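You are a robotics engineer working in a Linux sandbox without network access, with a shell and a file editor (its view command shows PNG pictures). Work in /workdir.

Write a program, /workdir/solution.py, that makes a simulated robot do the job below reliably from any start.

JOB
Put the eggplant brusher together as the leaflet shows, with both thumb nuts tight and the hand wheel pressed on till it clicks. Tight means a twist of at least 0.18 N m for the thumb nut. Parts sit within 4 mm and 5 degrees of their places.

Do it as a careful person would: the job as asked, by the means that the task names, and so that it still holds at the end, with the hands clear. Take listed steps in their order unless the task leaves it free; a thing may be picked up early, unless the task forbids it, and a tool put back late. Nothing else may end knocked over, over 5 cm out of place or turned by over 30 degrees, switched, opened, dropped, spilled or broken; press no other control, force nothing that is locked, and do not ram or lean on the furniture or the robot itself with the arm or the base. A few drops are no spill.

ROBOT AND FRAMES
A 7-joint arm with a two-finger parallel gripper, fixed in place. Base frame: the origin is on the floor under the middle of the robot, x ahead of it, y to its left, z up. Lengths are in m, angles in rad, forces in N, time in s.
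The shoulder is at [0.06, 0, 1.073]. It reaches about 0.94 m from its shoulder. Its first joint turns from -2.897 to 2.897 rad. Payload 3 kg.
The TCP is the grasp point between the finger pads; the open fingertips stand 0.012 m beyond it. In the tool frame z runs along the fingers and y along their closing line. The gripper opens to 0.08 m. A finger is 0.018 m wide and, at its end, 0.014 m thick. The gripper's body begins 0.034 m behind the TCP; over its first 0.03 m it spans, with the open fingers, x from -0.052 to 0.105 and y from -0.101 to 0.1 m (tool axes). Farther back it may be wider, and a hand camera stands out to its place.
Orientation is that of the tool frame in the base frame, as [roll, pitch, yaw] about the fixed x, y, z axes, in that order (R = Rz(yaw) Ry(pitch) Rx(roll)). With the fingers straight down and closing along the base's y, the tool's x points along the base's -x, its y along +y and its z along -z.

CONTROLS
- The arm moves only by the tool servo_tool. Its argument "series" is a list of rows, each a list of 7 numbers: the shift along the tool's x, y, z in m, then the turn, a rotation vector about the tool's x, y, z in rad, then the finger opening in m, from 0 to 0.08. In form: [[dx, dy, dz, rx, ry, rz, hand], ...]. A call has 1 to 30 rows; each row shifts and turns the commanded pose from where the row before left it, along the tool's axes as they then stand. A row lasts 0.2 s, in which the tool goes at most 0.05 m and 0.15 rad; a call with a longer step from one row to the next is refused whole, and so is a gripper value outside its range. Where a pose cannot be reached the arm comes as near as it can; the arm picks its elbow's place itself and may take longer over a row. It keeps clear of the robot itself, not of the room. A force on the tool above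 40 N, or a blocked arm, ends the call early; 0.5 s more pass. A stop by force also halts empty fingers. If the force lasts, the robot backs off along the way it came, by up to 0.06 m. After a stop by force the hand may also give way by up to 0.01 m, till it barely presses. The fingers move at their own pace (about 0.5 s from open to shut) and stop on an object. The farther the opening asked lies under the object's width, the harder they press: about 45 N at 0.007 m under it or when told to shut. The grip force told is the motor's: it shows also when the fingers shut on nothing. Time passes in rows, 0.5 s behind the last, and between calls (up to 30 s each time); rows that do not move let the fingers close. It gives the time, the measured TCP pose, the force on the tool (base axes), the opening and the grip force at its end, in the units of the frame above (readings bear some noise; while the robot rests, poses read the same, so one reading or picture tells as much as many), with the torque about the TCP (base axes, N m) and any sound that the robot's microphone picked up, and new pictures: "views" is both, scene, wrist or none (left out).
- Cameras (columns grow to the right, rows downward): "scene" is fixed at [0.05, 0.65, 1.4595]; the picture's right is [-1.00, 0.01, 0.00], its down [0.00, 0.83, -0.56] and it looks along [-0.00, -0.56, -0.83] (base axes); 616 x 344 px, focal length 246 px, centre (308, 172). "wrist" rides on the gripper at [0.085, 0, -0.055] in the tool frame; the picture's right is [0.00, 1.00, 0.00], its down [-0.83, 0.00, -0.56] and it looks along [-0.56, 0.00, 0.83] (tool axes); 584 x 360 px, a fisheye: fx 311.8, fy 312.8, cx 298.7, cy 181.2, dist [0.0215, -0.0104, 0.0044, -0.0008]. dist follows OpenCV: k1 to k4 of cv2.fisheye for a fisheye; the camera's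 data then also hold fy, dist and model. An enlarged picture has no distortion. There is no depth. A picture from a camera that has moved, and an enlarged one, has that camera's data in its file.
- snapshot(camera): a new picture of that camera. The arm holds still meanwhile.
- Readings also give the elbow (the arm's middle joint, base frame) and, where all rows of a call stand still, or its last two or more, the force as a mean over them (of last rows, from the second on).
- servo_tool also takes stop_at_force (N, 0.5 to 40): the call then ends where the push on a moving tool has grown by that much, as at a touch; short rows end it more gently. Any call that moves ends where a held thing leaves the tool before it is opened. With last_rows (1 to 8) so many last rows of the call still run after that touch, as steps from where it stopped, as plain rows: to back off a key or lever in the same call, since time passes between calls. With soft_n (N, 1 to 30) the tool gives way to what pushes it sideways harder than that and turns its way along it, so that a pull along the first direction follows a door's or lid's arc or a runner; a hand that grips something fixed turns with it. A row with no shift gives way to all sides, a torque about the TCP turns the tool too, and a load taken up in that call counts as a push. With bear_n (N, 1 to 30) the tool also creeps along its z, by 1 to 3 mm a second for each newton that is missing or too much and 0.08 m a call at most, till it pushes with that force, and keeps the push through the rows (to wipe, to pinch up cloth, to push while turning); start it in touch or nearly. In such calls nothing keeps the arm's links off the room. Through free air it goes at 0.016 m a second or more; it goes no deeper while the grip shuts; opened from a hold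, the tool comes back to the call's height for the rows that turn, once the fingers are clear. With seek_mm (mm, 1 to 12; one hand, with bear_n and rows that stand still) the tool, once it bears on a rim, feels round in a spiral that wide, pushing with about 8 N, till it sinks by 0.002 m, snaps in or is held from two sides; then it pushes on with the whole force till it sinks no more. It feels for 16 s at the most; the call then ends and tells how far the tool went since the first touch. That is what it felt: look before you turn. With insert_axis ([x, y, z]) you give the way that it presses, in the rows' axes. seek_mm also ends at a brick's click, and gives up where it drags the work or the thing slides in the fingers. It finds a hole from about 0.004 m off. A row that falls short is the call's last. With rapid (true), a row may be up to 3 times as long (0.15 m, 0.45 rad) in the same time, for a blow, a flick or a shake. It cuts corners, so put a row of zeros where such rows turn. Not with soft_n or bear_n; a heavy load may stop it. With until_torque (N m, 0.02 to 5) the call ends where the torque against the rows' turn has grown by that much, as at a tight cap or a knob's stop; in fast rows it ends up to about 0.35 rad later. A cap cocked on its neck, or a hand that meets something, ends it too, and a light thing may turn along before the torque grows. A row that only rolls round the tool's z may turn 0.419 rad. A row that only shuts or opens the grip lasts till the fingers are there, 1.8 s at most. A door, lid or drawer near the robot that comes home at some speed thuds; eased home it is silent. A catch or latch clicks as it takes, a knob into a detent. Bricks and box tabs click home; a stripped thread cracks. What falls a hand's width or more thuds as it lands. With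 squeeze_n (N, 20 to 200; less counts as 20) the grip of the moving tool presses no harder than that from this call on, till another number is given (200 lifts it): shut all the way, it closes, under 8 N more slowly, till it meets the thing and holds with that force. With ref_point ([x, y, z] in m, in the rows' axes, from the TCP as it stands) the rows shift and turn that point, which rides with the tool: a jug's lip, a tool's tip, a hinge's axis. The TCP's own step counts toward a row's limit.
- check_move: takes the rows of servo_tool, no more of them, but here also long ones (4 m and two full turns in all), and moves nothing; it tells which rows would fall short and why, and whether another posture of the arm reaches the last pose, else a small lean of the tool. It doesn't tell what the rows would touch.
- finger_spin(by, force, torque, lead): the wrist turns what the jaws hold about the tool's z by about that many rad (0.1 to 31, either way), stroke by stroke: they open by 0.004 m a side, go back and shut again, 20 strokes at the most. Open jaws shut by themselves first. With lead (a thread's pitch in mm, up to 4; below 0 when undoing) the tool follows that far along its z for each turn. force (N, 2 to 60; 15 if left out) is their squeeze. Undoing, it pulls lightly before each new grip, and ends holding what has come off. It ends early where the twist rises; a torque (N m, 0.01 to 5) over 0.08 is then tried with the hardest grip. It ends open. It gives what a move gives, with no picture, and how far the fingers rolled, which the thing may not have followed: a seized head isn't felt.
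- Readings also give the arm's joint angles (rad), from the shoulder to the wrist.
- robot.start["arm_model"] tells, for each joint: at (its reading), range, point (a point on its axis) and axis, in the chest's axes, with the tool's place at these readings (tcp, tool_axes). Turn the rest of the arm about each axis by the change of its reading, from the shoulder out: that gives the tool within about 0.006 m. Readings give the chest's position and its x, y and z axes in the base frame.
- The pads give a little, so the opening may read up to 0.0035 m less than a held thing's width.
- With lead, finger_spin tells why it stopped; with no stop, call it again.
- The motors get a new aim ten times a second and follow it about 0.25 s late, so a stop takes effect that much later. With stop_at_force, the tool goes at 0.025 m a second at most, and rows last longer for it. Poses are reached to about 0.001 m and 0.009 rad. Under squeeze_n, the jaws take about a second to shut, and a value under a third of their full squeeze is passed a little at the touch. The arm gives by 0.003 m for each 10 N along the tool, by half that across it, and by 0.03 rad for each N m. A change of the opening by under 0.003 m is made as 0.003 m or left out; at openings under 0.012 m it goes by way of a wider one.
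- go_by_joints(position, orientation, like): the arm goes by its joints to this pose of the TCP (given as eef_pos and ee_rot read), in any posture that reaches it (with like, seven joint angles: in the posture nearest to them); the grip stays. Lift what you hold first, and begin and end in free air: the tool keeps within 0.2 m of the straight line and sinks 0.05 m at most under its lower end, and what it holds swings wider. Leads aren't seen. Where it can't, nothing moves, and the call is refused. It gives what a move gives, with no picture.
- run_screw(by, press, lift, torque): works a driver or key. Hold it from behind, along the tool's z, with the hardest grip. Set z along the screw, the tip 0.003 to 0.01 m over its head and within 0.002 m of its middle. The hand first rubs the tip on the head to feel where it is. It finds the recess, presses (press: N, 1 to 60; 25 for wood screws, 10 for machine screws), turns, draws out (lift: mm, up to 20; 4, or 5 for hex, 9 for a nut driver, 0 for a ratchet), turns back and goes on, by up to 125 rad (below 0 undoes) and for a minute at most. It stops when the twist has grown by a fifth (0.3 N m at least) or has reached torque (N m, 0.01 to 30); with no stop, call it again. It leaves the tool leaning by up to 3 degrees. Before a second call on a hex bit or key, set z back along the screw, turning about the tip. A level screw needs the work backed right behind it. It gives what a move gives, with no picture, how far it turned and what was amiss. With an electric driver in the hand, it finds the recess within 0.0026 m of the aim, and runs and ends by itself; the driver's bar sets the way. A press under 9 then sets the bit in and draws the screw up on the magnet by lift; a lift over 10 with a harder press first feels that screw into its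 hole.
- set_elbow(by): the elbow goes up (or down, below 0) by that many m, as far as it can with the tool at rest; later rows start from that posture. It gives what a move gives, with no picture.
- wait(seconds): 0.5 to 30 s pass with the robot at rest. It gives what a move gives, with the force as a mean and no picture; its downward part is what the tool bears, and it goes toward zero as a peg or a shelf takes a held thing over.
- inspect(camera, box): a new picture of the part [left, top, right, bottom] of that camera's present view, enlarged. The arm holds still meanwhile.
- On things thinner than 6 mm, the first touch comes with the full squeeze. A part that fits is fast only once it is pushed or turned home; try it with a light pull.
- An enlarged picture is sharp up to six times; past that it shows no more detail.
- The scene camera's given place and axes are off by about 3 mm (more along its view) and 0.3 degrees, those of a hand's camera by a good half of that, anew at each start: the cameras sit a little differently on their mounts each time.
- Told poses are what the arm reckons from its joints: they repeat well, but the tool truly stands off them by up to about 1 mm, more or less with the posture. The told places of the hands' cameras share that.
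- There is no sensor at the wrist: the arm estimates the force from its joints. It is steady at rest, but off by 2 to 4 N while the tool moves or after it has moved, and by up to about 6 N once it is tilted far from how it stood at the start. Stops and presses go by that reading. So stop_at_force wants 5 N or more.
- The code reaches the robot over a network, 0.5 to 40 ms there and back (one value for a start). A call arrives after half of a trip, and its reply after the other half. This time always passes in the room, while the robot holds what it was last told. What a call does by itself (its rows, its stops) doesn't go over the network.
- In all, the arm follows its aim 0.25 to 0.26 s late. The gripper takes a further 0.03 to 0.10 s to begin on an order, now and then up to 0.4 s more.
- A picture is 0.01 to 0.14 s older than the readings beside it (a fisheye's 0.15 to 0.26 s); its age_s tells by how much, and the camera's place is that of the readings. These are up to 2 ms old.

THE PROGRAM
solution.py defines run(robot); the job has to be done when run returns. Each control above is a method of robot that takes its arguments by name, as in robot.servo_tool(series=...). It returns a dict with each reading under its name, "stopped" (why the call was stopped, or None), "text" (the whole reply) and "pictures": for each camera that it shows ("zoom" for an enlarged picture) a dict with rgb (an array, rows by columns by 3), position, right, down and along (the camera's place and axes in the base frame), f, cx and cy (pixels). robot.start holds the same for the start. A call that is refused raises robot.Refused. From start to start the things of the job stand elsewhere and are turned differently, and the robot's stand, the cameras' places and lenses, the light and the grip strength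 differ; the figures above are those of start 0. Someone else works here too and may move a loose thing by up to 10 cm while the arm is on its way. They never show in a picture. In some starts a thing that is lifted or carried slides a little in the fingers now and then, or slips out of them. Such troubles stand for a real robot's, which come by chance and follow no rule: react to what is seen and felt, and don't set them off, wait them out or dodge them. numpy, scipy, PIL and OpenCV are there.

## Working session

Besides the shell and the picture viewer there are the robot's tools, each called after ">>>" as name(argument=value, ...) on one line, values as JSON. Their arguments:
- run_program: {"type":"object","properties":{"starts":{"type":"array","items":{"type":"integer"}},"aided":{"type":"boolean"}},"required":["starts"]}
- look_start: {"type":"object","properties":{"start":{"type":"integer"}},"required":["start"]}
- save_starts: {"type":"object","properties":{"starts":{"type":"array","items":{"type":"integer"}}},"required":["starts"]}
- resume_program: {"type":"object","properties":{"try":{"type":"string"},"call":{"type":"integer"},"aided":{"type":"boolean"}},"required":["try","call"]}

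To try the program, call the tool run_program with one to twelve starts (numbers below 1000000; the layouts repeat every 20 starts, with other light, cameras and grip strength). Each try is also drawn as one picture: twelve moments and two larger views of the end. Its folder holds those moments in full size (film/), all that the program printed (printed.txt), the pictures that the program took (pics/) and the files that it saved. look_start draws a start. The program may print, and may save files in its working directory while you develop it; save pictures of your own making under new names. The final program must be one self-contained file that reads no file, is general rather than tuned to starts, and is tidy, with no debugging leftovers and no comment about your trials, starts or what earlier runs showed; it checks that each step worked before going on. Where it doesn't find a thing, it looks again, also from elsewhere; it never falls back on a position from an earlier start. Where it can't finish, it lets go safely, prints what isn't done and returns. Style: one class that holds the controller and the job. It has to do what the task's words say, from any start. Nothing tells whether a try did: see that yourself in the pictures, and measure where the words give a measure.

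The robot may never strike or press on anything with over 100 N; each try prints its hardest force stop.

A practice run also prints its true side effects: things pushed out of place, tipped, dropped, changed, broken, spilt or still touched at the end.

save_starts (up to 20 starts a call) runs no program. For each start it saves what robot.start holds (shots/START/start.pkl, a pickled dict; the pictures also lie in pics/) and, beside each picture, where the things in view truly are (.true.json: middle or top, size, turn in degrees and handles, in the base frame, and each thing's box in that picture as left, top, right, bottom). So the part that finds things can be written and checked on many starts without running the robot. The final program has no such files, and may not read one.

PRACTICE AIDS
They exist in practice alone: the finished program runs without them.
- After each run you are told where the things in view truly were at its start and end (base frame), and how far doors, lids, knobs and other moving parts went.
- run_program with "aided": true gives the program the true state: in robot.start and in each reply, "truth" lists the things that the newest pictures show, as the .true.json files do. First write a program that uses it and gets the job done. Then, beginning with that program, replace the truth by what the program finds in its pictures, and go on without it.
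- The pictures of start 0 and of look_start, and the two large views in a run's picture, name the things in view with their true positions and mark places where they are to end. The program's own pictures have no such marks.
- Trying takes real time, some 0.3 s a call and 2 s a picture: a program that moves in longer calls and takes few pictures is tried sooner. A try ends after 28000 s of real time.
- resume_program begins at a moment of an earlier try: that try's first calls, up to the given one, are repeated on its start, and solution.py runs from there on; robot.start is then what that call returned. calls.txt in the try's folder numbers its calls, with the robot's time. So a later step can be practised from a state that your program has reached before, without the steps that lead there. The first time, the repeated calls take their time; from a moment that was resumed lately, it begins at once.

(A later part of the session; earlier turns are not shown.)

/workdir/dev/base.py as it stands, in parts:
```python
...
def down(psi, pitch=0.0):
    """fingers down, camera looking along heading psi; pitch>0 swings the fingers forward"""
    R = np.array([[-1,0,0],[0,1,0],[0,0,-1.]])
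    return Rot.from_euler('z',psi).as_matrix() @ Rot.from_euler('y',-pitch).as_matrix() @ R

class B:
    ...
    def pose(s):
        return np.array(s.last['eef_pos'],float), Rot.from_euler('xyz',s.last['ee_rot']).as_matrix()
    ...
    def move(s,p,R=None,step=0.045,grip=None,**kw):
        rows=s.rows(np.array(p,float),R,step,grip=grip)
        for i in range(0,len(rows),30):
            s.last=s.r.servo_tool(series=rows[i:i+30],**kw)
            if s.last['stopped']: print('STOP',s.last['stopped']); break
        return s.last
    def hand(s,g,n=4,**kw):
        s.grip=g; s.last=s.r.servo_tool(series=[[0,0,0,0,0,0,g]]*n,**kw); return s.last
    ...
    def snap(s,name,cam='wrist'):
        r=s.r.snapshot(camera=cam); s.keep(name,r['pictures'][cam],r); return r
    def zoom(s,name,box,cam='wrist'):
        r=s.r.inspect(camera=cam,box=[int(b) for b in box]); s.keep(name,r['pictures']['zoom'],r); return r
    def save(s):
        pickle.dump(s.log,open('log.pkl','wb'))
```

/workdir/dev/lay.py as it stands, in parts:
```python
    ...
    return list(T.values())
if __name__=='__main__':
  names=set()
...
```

View /workdir/v/a.png

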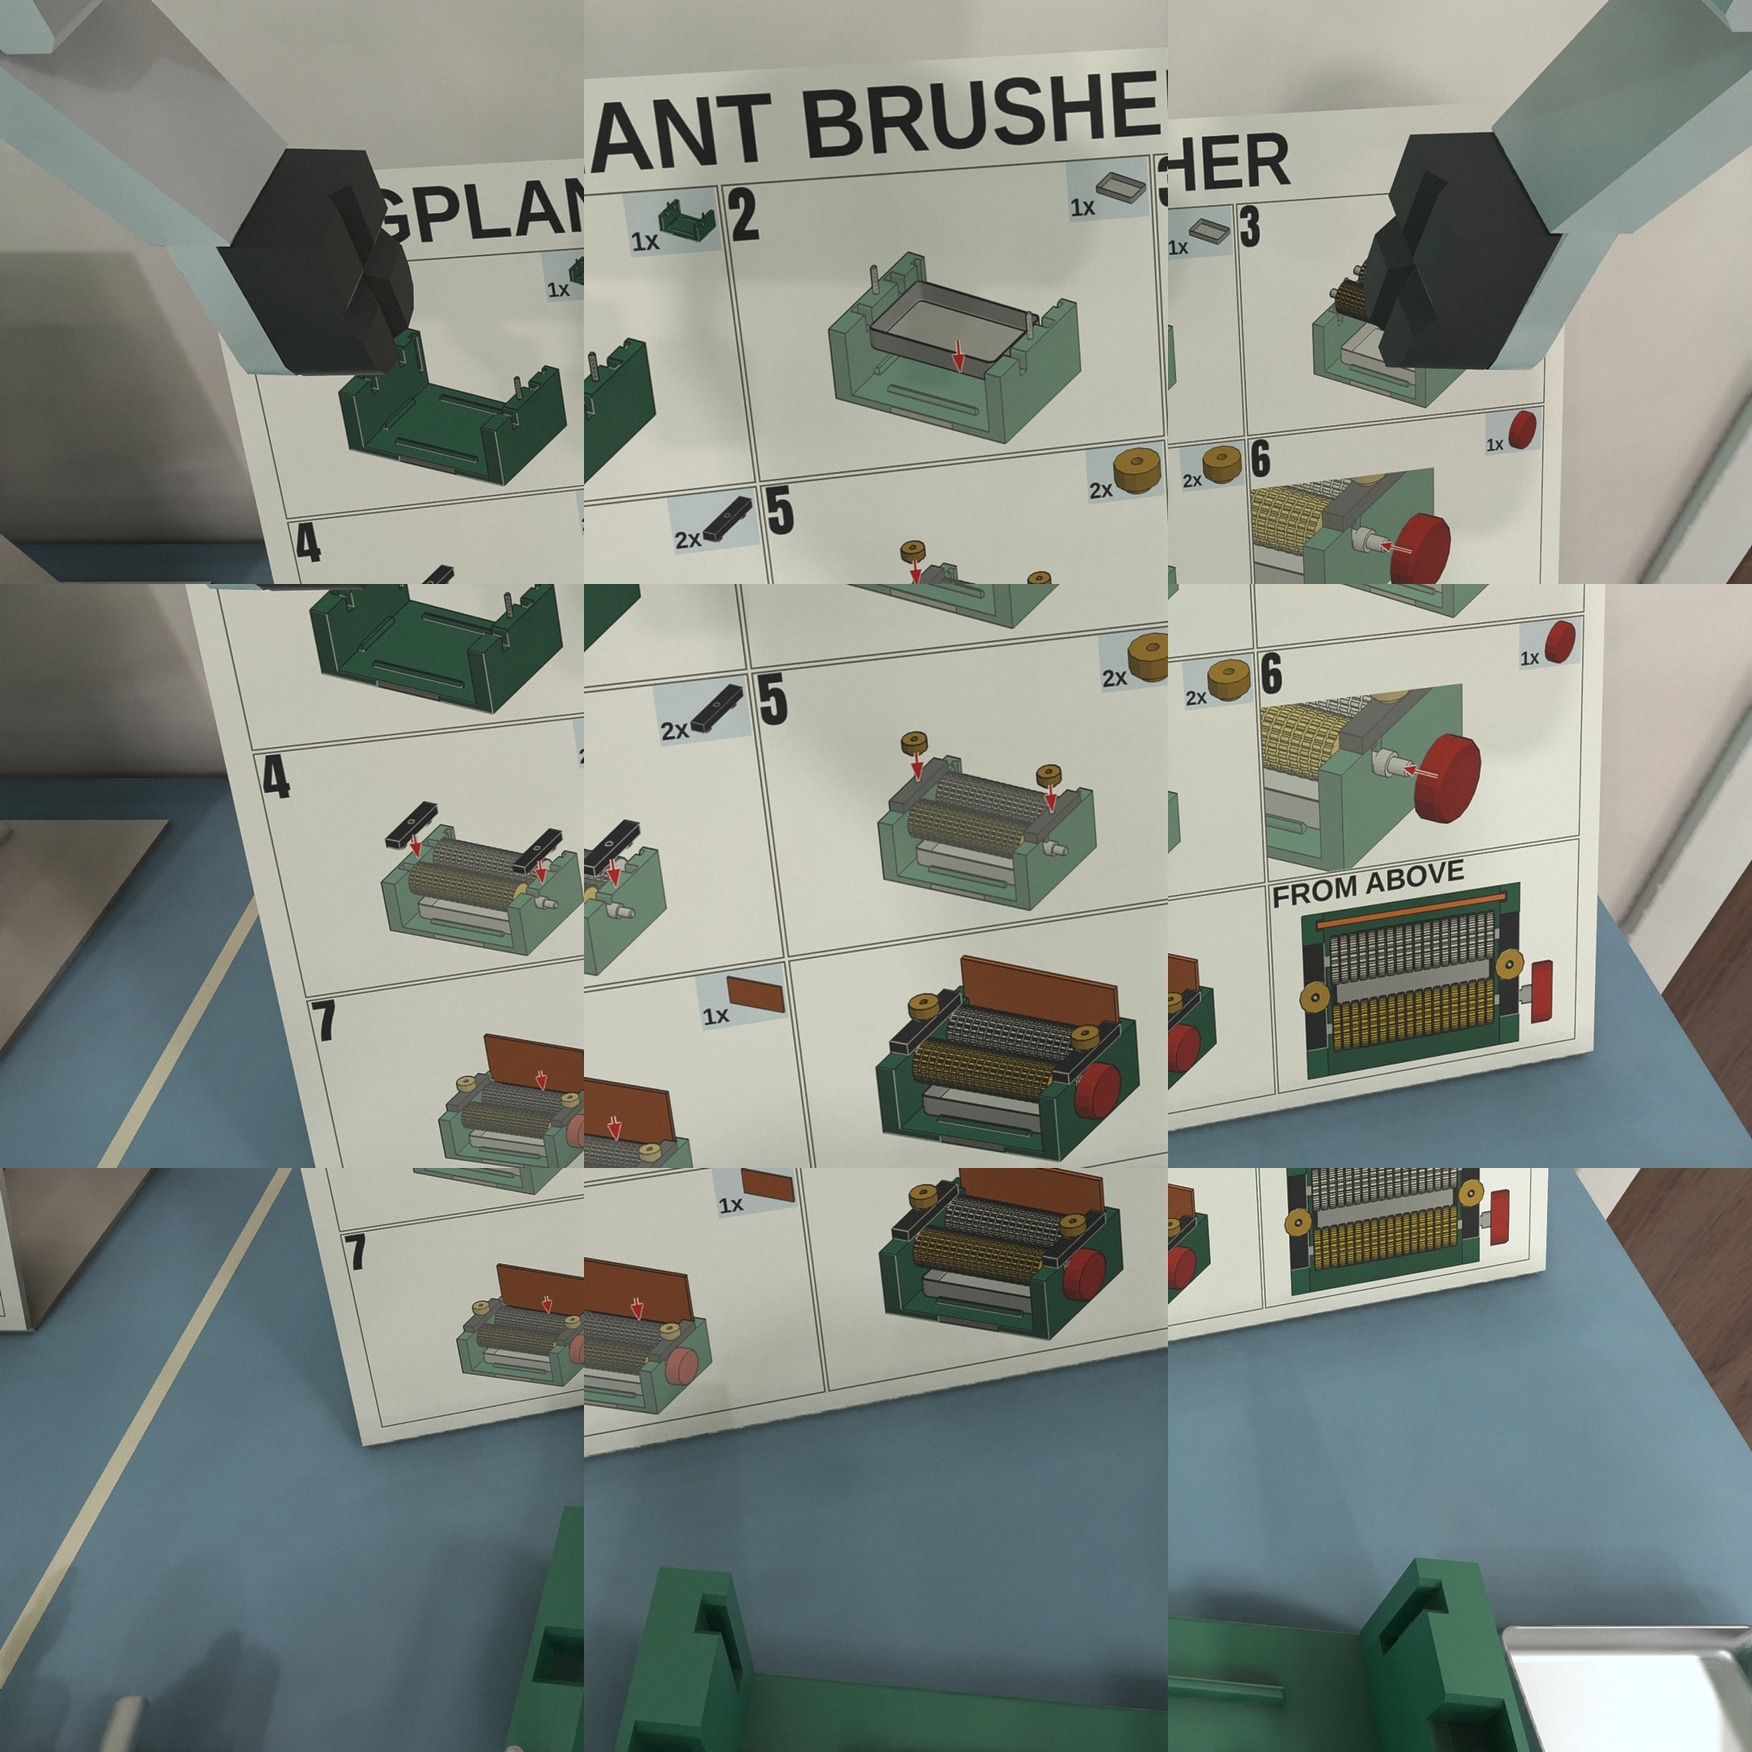

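View /workdir/runs/004_start19/film.png

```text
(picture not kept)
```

```bash
cd /workdir; cat >> dev/base.py <<'E'
    def cam(s):
        p,R=s.pose(); return p+R@np.array([0.085,0,-0.055]), R@np.array([[0,1,0],[-0.8265,0,-0.5629],[-0.5629,0,0.8265]]).T
    def px(s,X):
        c,M=s.cam(); v=(np.array(X)-c)@M; r=np.hypot(v[0],v[1]); th=np.arctan2(r,v[2])
        td=th*(1+0.0215*th**2-0.0104*th**4+0.0044*th**6)
        return np.array([298.7+311.8*td*v[0]/r,181.2+312.8*td*v[1]/r])
    def zat(s,name,X,half):
        u=s.px(X); d=np.linalg.norm(np.array(X)-s.cam()[0]); h=max(half/d*312,20)
        return s.zoom(name,[max(0,u[0]-h),max(0,u[1]-h),min(584,u[0]+h),min(360,u[1]+h)])
    def view(s,X,psi,elev,dist,off=0.0):
        """camera at dist from X, looking at it with heading psi and elevation (rad below the horizon); off: target this far above the picture's middle"""
        pitch=(np.radians(55.74)+off)-elev
        R=down(psi,pitch)
        d=np.array([np.cos(psi)*np.cos(elev),np.sin(psi)*np.cos(elev),-np.sin(elev)])
        c=np.array(X)-d*dist
        s.move(c-R@np.array([0.085,0,-0.055]),R); s.last=s.r.wait(seconds=0.6)
        return s.last
E
cat > dev/e1.py <<'E'
def run(robot):
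    b=B(robot); D=np.radians
    b.move([0.72,-0.25,1.06],down(0,0.45)); b.hand(0.08)
    a=np.array([np.cos(D(-78)),np.sin(D(-78)),0]); n=np.array([-a[1],a[0],0]); up=n*0.5+np.array([0,0,0.866])
    c=np.array([0.936,-0.153,0.873])
    b.snap('leaf')
    for i,j in [(1,1),(1,0),(1,-1),(0,-1),(-1,0),(0,1)]:
        b.zat('panel',c+a*0.14*i+up*(0.088*j-0.015),0.06)
    F=np.array([0.667,-0.16,0.79])
    for psi,el in [(0,90),(0,55),(90,55),(-90,55),(180,55),(45,40)]:
        b.move(b.pose()[0]*[1,1,0]+[0,0,1.08])
        b.view(F,D(psi),D(el),0.30,D(10) if el<80 else D(20)); b.zat('frame',F,0.125)
        print(b.last['eef_pos'],b.last['ee_rot'],b.last['joint angles'])
    b.save()
E
cat dev/base.py dev/e1.py > solution.py
cat > dev/mont.py <<'E'
import pickle,cv2,numpy as np,sys,glob
def last(): return sorted(glob.glob('runs/*_start*'),key=lambda s:int(s.split('/')[1].split('_')[0]))[-1]
def mont(ims,cols,out,size=None):
    if size: ims=[cv2.resize(i,None,fx=size/max(i.shape[:2]),fy=size/max(i.shape[:2]),interpolation=cv2.INTER_AREA) for i in ims]
    h=max(i.shape[0] for i in ims);w=max(i.shape[1] for i in ims)
    rows=(len(ims)+cols-1)//cols; M=np.zeros((rows*h,cols*w,3),np.uint8)
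    for k,i in enumerate(ims): M[k//cols*h:k//cols*h+i.shape[0],k%cols*w:k%cols*w+i.shape[1]]=i
    cv2.imwrite(out,M)
if __name__=='__main__':
    run=last() if sys.argv[1]=='-' else glob.glob('runs/%s_*'%sys.argv[1])[0]
    L=pickle.load(open(run+'/log.pkl','rb'))
    ims=[]
    for k,l in enumerate(L):
        if any(l['name'].startswith(p) for p in sys.argv[2].split(',')):
            im=np.ascontiguousarray(l['pic']['rgb'][:,:,::-1])
            if 'flip' in sys.argv: im=np.ascontiguousarray(im[::-1,::-1])
            cv2.putText(im,'%d %s'%(k,l['name']),(3,15),0,0.5,(0,0,255),1); ims.append(im)
    mont(ims,int(sys.argv[3]),sys.argv[4])
E
```

```text
(no output)
```

>>> run_program(starts=[19])

```text
start 19: the program ran to its end; ended at 35 s after 33 calls; force stops 0; side effects: none; picture: runs/005_start19/film.png
truly, at the start (base frame, m): brusher frame middle [0.667, -0.16, 0.791], turned -95.0 degrees; dirt pan middle [0.657, -0.331, 0.751], turned 0.0 degrees; drive brush middle [0.62, 0.125, 0.769], turned -82.0 degrees; short brush middle [0.613, 0.055, 0.769], turned -82.0 degrees; bearing keeper middle [0.457, -0.106, 0.758], turned 0.0 degrees; bearing keeper middle [0.53, -0.075, 0.754], turned 134.0 degrees; splash guard middle [0.516, -0.24, 0.79], turned -90.0 degrees; thumb nut middle [0.41, -0.091, 0.748], turned -105.0 degrees; thumb nut middle [0.549, -0.395, 0.748], turned -107.0 degrees; hand wheel middle [0.481, -0.348, 0.775], turned 180.0 degrees; fittings board middle [0.485, -0.218, 0.752], turned -90.0 degrees
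truly, at the end (base frame, m): brusher frame middle [0.667, -0.16, 0.791], turned -95.0 degrees; dirt pan middle [0.657, -0.331, 0.751], turned 0.0 degrees; drive brush middle [0.62, 0.125, 0.769], turned -82.0 degrees; short brush middle [0.613, 0.055, 0.769], turned -82.0 degrees; bearing keeper middle [0.457, -0.106, 0.758], turned 0.0 degrees; bearing keeper middle [0.53, -0.075, 0.754], turned 134.0 degrees; splash guard middle [0.516, -0.24, 0.79], turned -90.0 degrees; thumb nut middle [0.41, -0.091, 0.748], turned -105.0 degrees; thumb nut middle [0.549, -0.395, 0.748], turned -107.0 degrees; hand wheel middle [0.481, -0.348, 0.775], turned 180.0 degrees; fittings board middle [0.485, -0.218, 0.752], turned -90.0 degrees; brusher leaflet middle [0.936, -0.153, 0.873], turned -78.0 degrees; roller rest middle [0.609, 0.09, 0.747], turned -82.0 degrees
truly, parts that move: light switch rocker turns from -7 (shut) to 7 (open) degrees: 7 at the start, 7 to 7 on the way, 7 at the end; second light switch rocker turns from -7 (shut) to 7 (open) degrees: 7 at the start, 7 to 7 on the way, 7 at the end
[0.7359, -0.1607, 1.0157] [3.141, -0.248, -3.136] [0.194, 0.803, -0.677, 1.131, 0.377, 1.583, -0.421]
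[0.5895, -0.1594, 0.9977] [-3.138, 0.187, 3.14] [0.553, 0.047, -0.857, 2.288, 0.141, 0.649, -0.403]
[0.6677, -0.2384, 0.9976] [-3.136, 0.194, -1.569] [0.124, 0.517, -0.656, 1.642, 0.515, 1.218, -2.269]
[0.6669, -0.1067, 1.0096] [-3.138, 0.189, 1.054] [-1.14, 1.531, 1.873, 1.71, -1.576, 2.033, -3.641]
[0.7456, -0.1602, 0.9981] [3.136, 0.189, 0.007] [-0.897, 1.429, 1.74, 1.124, -1.471, 1.967, -2.89]
[0.5755, -0.2498, 0.9697] [-3.14, 0.454, -2.354] [-1.904, 1.375, 1.606, 2.112, -1.117, 1.126, -0.653]
```

```bash
cd /workdir; python3 dev/mont.py - panel 3 v/a.png flip; python3 dev/mont.py - frame 3 v/b.png
```

```text
(no output)
```

View /workdir/v/a.png

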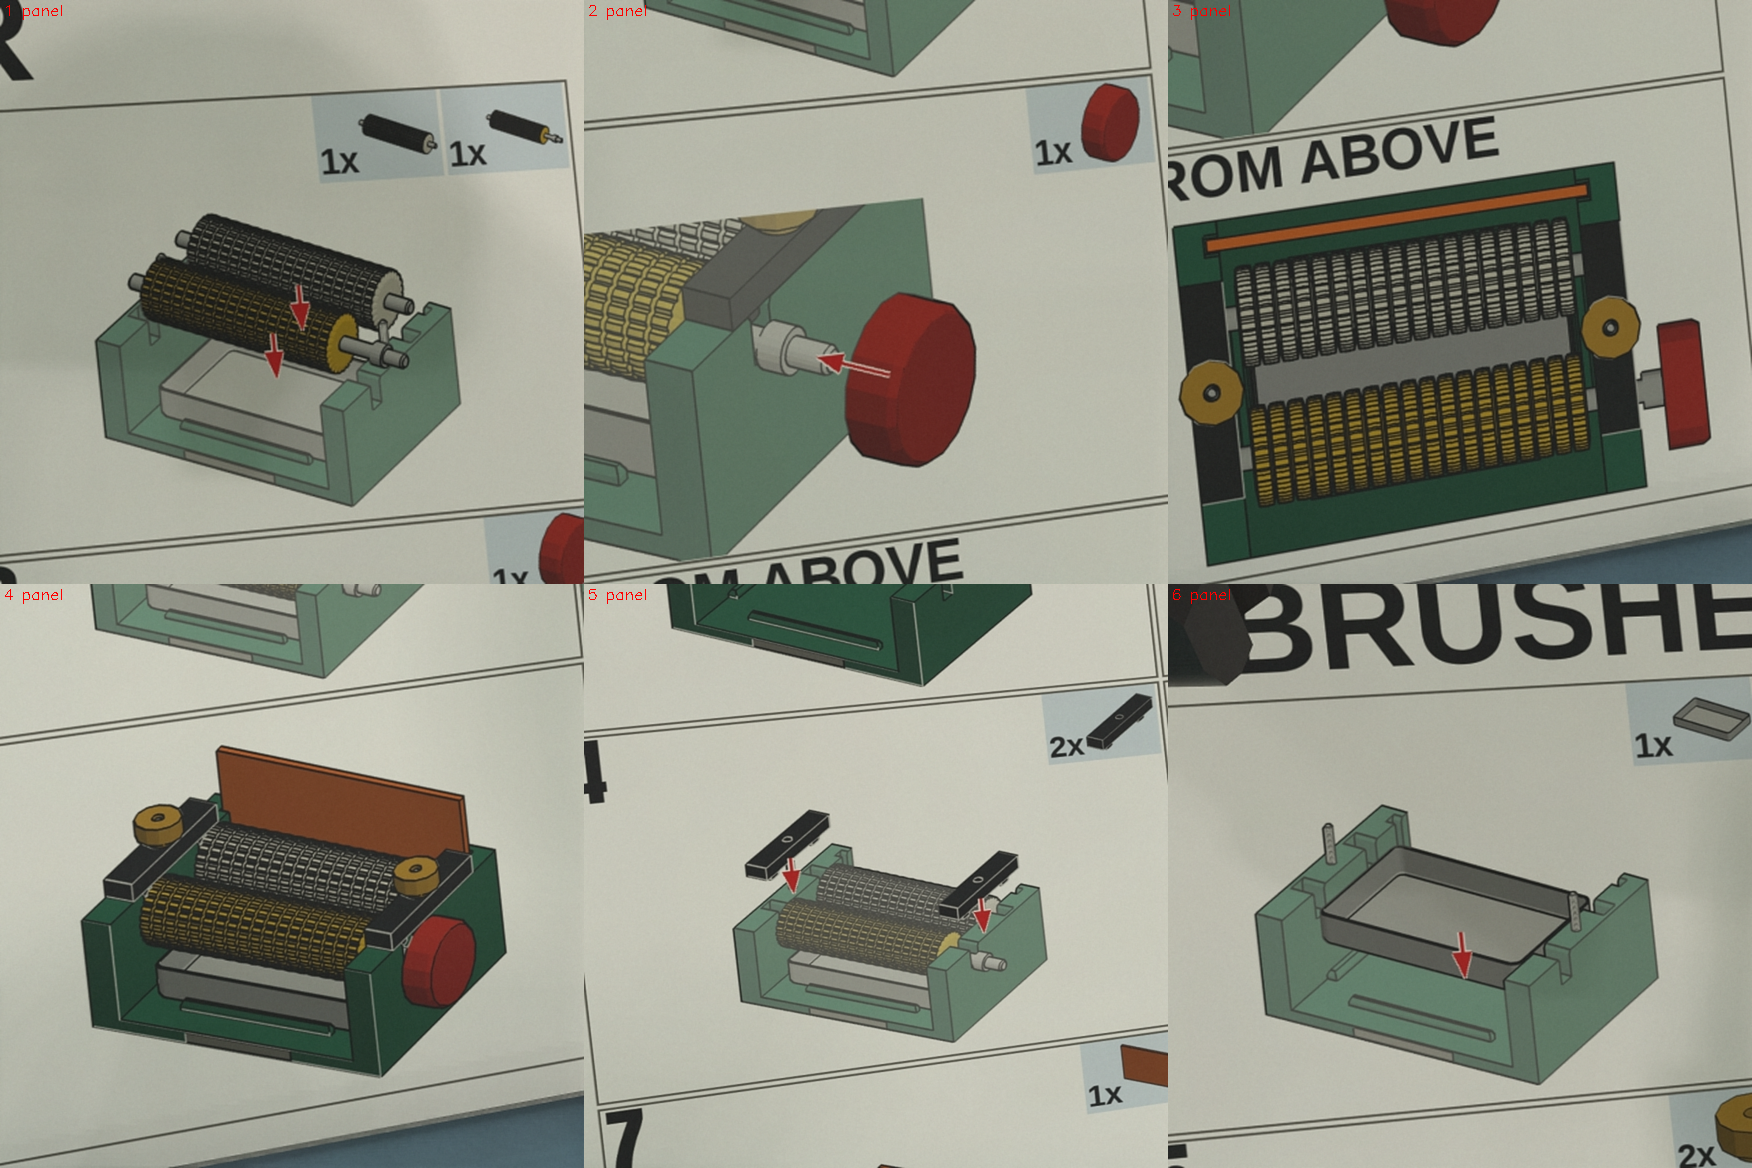

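View /workdir/v/b.png

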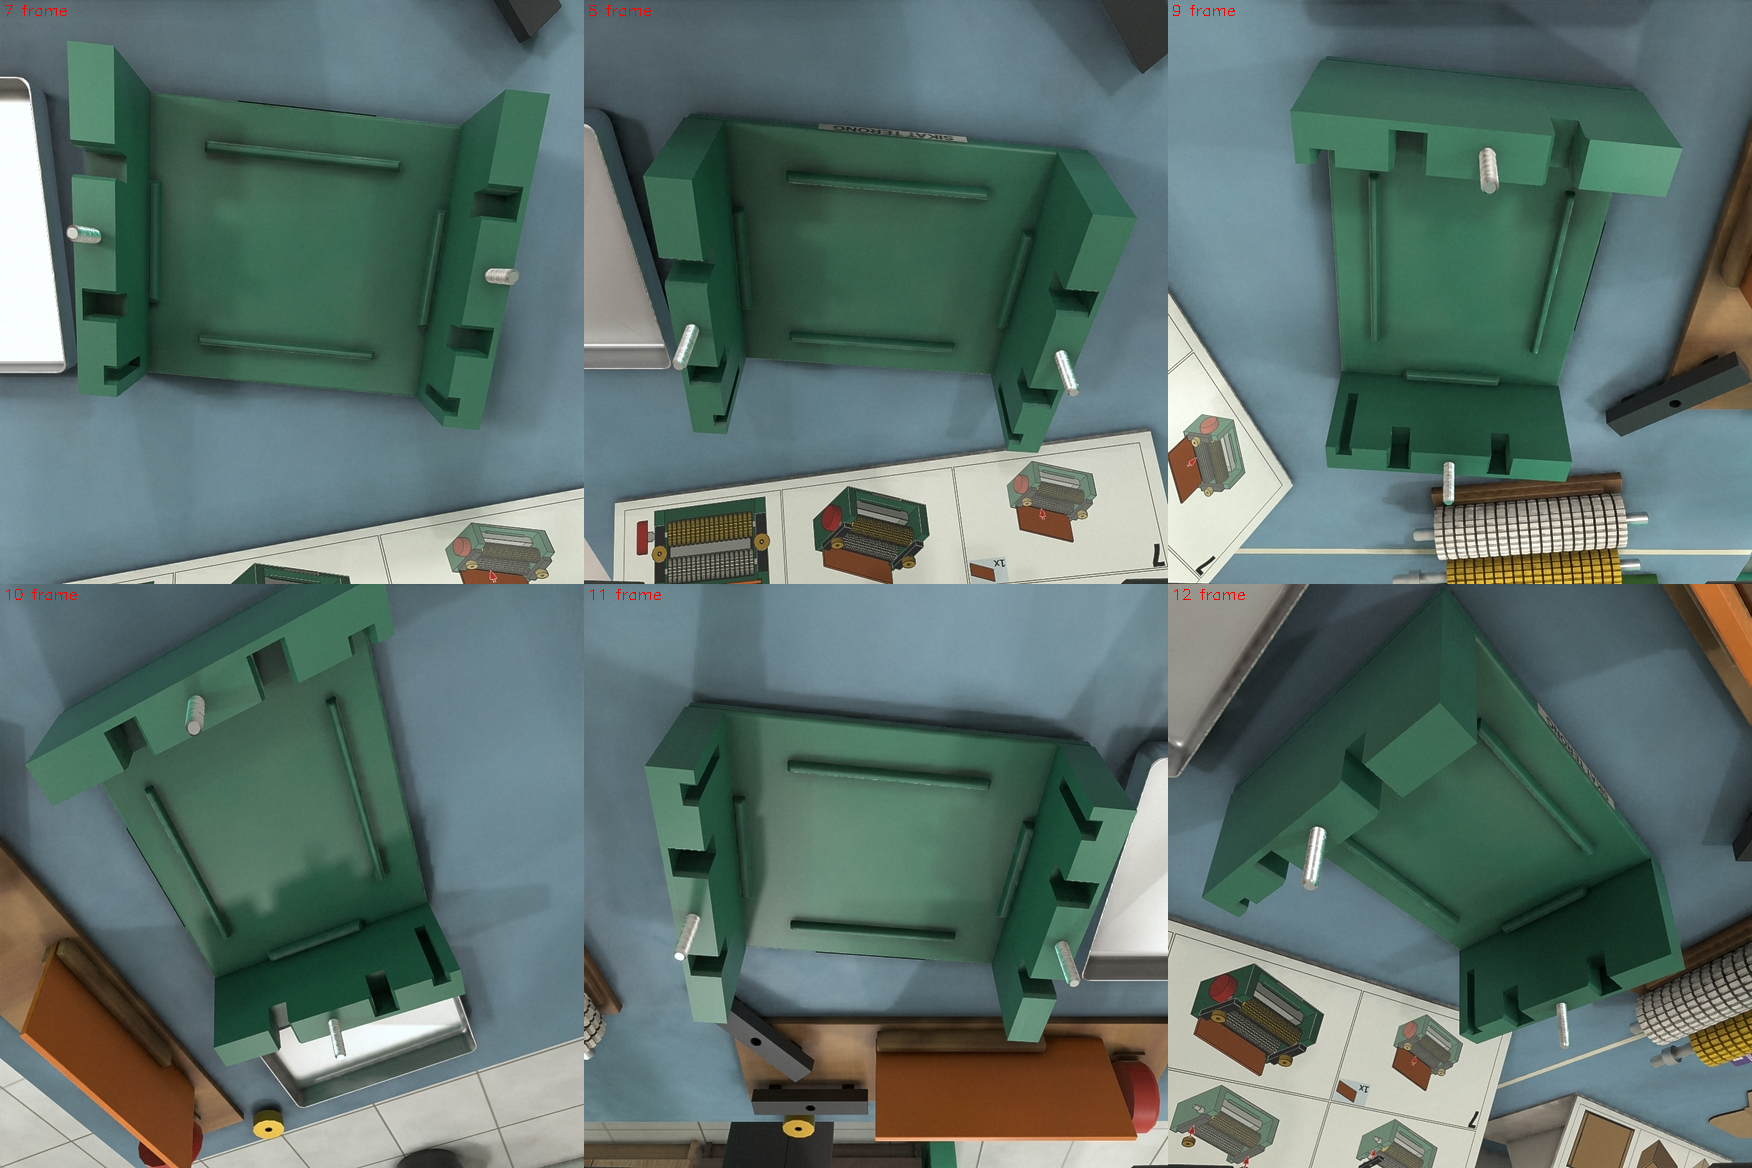

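```bash
cd /workdir; cat >> dev/base.py <<'E'
    def fk(s,q):
        m=s.r.start['arm_model']; T=np.eye(4); ax=[]; pts=[]
        for i in range(7):
            a=np.array(m['axis'][i]); a=a/np.linalg.norm(a); p=np.array(m['point'][i])
            ax.append(T[:3,:3]@a); pts.append(T[:3,:3]@p+T[:3,3])
            E=np.eye(4); E[:3,:3]=Rot.from_rotvec(a*(q[i]-m['at'][i])).as_matrix(); E[:3,3]=p-E[:3,:3]@p; T=T@E
        c=np.array(s.r.start['chest position'])
        return T[:3,:3]@np.array(m['tcp'])+T[:3,3]+c, T[:3,:3]@np.array(m['tool_axes']).T, np.array(ax), np.array(pts)+c
    def ik(s,p,R):
        q1=np.arctan2(p[1],p[0]-0.06); f=-R[:,0]+R[:,2]; psi=np.arctan2(R[0,1]*-1,R[1,1])
        q7=(q1-psi+0.785+np.pi)%(2*np.pi)-np.pi-0.785
        q=np.array([q1,0.3,0,1.8,0,1.1,q7]); rg=np.array(s.r.start['arm_model']['range'])
        for it in range(60):
            P,M,ax,pts=s.fk(q); e=np.r_[p-P,Rot.from_matrix(R@M.T).as_rotvec()*0.3]
            J=np.vstack([np.cross(ax,P-pts).T,ax.T*0.3]); J[:,2]=0
            d=np.linalg.solve(J.T@J+1e-4*np.eye(7),J.T@e); q=np.clip(q+d*min(1,0.4/(np.abs(d).max()+1e-9)),rg[:,0],rg[:,1])
        return q,np.linalg.norm(e)
    def jump(s,p,R):
        q,e=s.ik(np.array(p,float),R)
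        s.last=s.r.go_by_joints(position=[float(x) for x in p],orientation=[float(x) for x in Rot.from_matrix(R).as_euler('xyz')],like=[float(x) for x in q])
        print('jump',np.round(q,2),round(e,4),s.last['joint angles'],s.last['stopped'],s.last['clock'])
    def view(s,X,psi,elev,dist,off=0.0):
        pitch=(np.radians(55.74)+off)-elev
        R=down(psi,pitch)
        d=np.array([np.cos(psi)*np.cos(elev),np.sin(psi)*np.cos(elev),-np.sin(elev)])
        p=np.array(X)-d*dist-R@np.array([0.085,0,-0.055])
        s.move(s.pose()[0]*[1,1,0]+[0,0,max(1.0,s.pose()[0][2])])
        s.jump([p[0],p[1],max(1.0,p[2])],R)
        s.move(p,R); s.last=s.r.wait(seconds=0.6)
        return s.last
E
cat > dev/e1.py <<'E'
def run(robot):
    b=B(robot); D=np.radians
    def look(name,X,half,views,dist=0.2):
        for psi,el in views:
            try:
                b.view(X,D(psi),D(el),dist,D(10) if el<80 else D(20)); b.zat(name,X,half)
            except robot.Refused as e: print('refused',name,psi,el,e)
    look('wheel',[0.481,-0.348,0.775],0.045,[(0,85),(90,25),(-90,35),(0,25)])
    look('keeper',[0.457,-0.106,0.758],0.055,[(0,85),(0,20),(-90,40)])
    look('nut',[0.41,-0.091,0.748],0.022,[(0,85),(0,20)])
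    look('guard',[0.516,-0.24,0.78],0.10,[(0,85),(0,30),(90,50)],0.25)
    look('pan',[0.657,-0.331,0.751],0.085,[(0,85),(90,40)],0.24)
    look('brush',[0.616,0.09,0.769],0.12,[(0,85),(-90,40),(0,30)],0.28)
    look('bend',[0.71,0.137,0.769],0.035,[(90,85),(-90,40)])
    look('bend',[0.52,0.11,0.769],0.035,[(90,85)])
    b.save()
E
cat dev/base.py dev/e1.py > solution.py
```

```text
(no output)
```

>>> run_program(starts=[19], aided=true)

```text
start 19: the program ran to its end; ended at 143 s after 100 calls; force stops 0; side effects: none; picture: runs/006_start19/film.png
truly, at the start (base frame, m): brusher frame middle [0.667, -0.16, 0.791], turned -95.0 degrees; dirt pan middle [0.657, -0.331, 0.751], turned 0.0 degrees; drive brush middle [0.62, 0.125, 0.769], turned -82.0 degrees; short brush middle [0.613, 0.055, 0.769], turned -82.0 degrees; bearing keeper middle [0.457, -0.106, 0.758], turned 0.0 degrees; bearing keeper middle [0.53, -0.075, 0.754], turned 134.0 degrees; splash guard middle [0.516, -0.24, 0.79], turned -90.0 degrees; thumb nut middle [0.41, -0.091, 0.748], turned -105.0 degrees; thumb nut middle [0.549, -0.395, 0.748], turned -107.0 degrees; hand wheel middle [0.481, -0.348, 0.775], turned 180.0 degrees; fittings board middle [0.485, -0.218, 0.752], turned -90.0 degrees
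truly, at the end (base frame, m): brusher frame middle [0.667, -0.16, 0.791], turned -95.0 degrees; dirt pan middle [0.657, -0.331, 0.751], turned 0.0 degrees; drive brush middle [0.62, 0.125, 0.769], turned -82.0 degrees; short brush middle [0.613, 0.055, 0.769], turned -82.0 degrees; bearing keeper middle [0.457, -0.106, 0.758], turned 0.0 degrees; bearing keeper middle [0.53, -0.075, 0.754], turned 134.0 degrees; splash guard middle [0.516, -0.24, 0.79], turned -90.0 degrees; thumb nut middle [0.41, -0.091, 0.748], turned -105.0 degrees; thumb nut middle [0.549, -0.395, 0.748], turned -107.0 degrees; hand wheel middle [0.481, -0.348, 0.775], turned 180.0 degrees; seed packet middle [0.515, 0.204, 0.749], turned -86.0 degrees; roller rest middle [0.609, 0.09, 0.747], turned -82.0 degrees; seed packet middle [0.645, 0.204, 0.749], turned -93.0 degrees; brown mailer right inner wall middle [0.54, 0.291, 0.741], turned to -0.0 degrees (shut 90.0, open 0.0); brown mailer right wall top middle [0.54, 0.324, 0.741], turned to -0.0 degrees (shut 90.0, open 0.0); brown mailer right outer wall middle [0.54, 0.358, 0.741], turned to -0.0 degrees (shut 90.0, open 0.0)
truly, parts that move: brown mailer right inner wall turns from 90 (shut) to 0 (open) degrees: -0 at the start, -0 to -0 on the way, -0 at the end; brown mailer right wall top turns from 90 (shut) to 0 (open) degrees: -0 at the start, -0 to -0 on the way, -0 at the end; light switch rocker turns from -7 (shut) to 7 (open) degrees: 7 at the start, 7 to 7 on the way, 7 at the end; second light switch rocker turns from -7 (shut) to 7 (open) degrees: 7 at the start, 7 to 7 on the way, 7 at the end; brown mailer right back ear turns from 90 (shut) to 0 (open) degrees: 0 at the start, 0 to 0 on the way, 0 at the end; brown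 mailer right outer wall turns from 90 (shut) to 0 (open) degrees: -0 at the start, -0 to -0 on the way, -0 at the end; brown mailer right lid wing turns from 90 (shut) to 0 (open) degrees: 0 at the start, 0 to 0 on the way, 0 at the end
jump [-0.6   0.27  0.    1.87 -0.1   1.13 -0.55] 0.0 [-0.586, 0.274, -0.016, 1.869, -0.099, 1.136, -0.553] None 3.0
jump [-0.94  0.6   0.    1.4   0.4   1.74 -2.56] 0.0 [-0.953, 0.599, 0.021, 1.396, 0.394, 1.737, -2.553] None 9.8
jump [-0.51 -0.09  0.    2.45 -0.8   0.67  1.67] 0.0 [-0.489, -0.094, -0.026, 2.45, -0.803, 0.667, 1.672] None 19.6
jump [-0.87 -0.18  0.    2.58  1.18  0.57 -1.85] 0.0 [-0.88, -0.18, 0.01, 2.576, 1.185, 0.574, -1.852] None 28.6
jump [-0.22 -0.07  0.    2.31 -0.04  1.05 -0.2 ] 0.0 [-0.365, -0.07, 0.145, 2.316, -0.024, 1.051, -0.204] None 34.9
jump [-0.42 -1.73  0.    3.04  0.48  0.69 -0.68] 0.3228 [0.33, -0.834, -0.433, 3.04, 1.803, -0.248, -2.018] None 41.5
jump [ 0.02 -0.33  0.    2.64 -0.57  0.93  1.96] 0.0 [-0.01, -0.328, 0.028, 2.637, -0.559, 0.925, 1.953] None 51.8
jump [-0.21 -0.21  0.    2.47 -0.04  1.04 -0.19] 0.0 [-0.234, -0.209, 0.026, 2.47, -0.03, 1.04, -0.192] None 59.4
jump [-0.51 -1.73  0.    3.04  0.47  0.88 -0.68] 0.2622 [0.227, -0.993, -0.414, 3.037, 2.332, -0.321, -2.618] None 66.8
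jump [-0.42  0.2   0.    1.97 -0.07  1.12 -0.38] 0.0 [-0.374, 0.199, -0.051, 1.974, -0.063, 1.117, -0.393] None 73.8
jump [-0.61 -0.42  0.    2.83  1.05  0.4  -1.53] 0.0 [-0.571, -0.426, -0.04, 2.833, 1.03, 0.382, -1.52] None 78.6
jump [-0.65  0.17  0.    2.02  0.24  1.14 -2.35] 0.0 [-0.59, 0.168, -0.066, 2.019, 0.25, 1.136, -2.353] None 83.6
jump [-0.45  0.78  0.    1.06 -0.07  1.45 -0.44] 0.0 [-0.442, 0.785, -0.019, 1.049, -0.058, 1.457, -0.45] None 89.9
jump [-0.71  0.95  0.    0.78  0.34  1.71 -2.28] 0.0 [-0.738, 0.946, 0.066, 0.789, 0.291, 1.696, -2.269] None 96.2
jump [0.14 0.35 0.   1.75 0.02 1.2  0.13] 0.0 [0.152, 0.353, -0.012, 1.747, 0.028, 1.203, 0.126] None 103.6
jump [ 0.47  0.32  0.    1.82 -0.42  1.24  2.08] 0.0443 [1.054, 0.386, -0.66, 1.836, -0.187, 1.187, 2.07] None 109.5
jump [ 0.06 -0.38  0.    2.88 -0.95  0.04  1.  ] 0.0 [0.082, -0.384, -0.028, 2.875, -1.0, 0.047, 1.035] None 114.9
jump [ 0.33  0.49  0.    1.55 -0.17  1.15 -1.17] 0.0 [0.346, 0.497, -0.023, 1.548, -0.152, 1.157, -1.176] None 123.8
jump [ 0.39  0.57  0.    1.44 -0.42  1.34  2.08] 0.0094 [0.522, 0.572, -0.168, 1.447, -0.337, 1.312, 2.058] None 132.4
jump [ 0.39 -0.05  0.    2.31 -0.18  0.95 -1.07] 0.0 [0.433, -0.051, -0.04, 2.314, -0.185, 0.946, -1.065] None 140.6
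```

```bash
cd /workdir; python3 dev/mont.py - wheel,keeper,nut 3 v/a.png; python3 dev/mont.py - guard,pan,brush,bend 4 v/b.png
```

```text
(no output)
```

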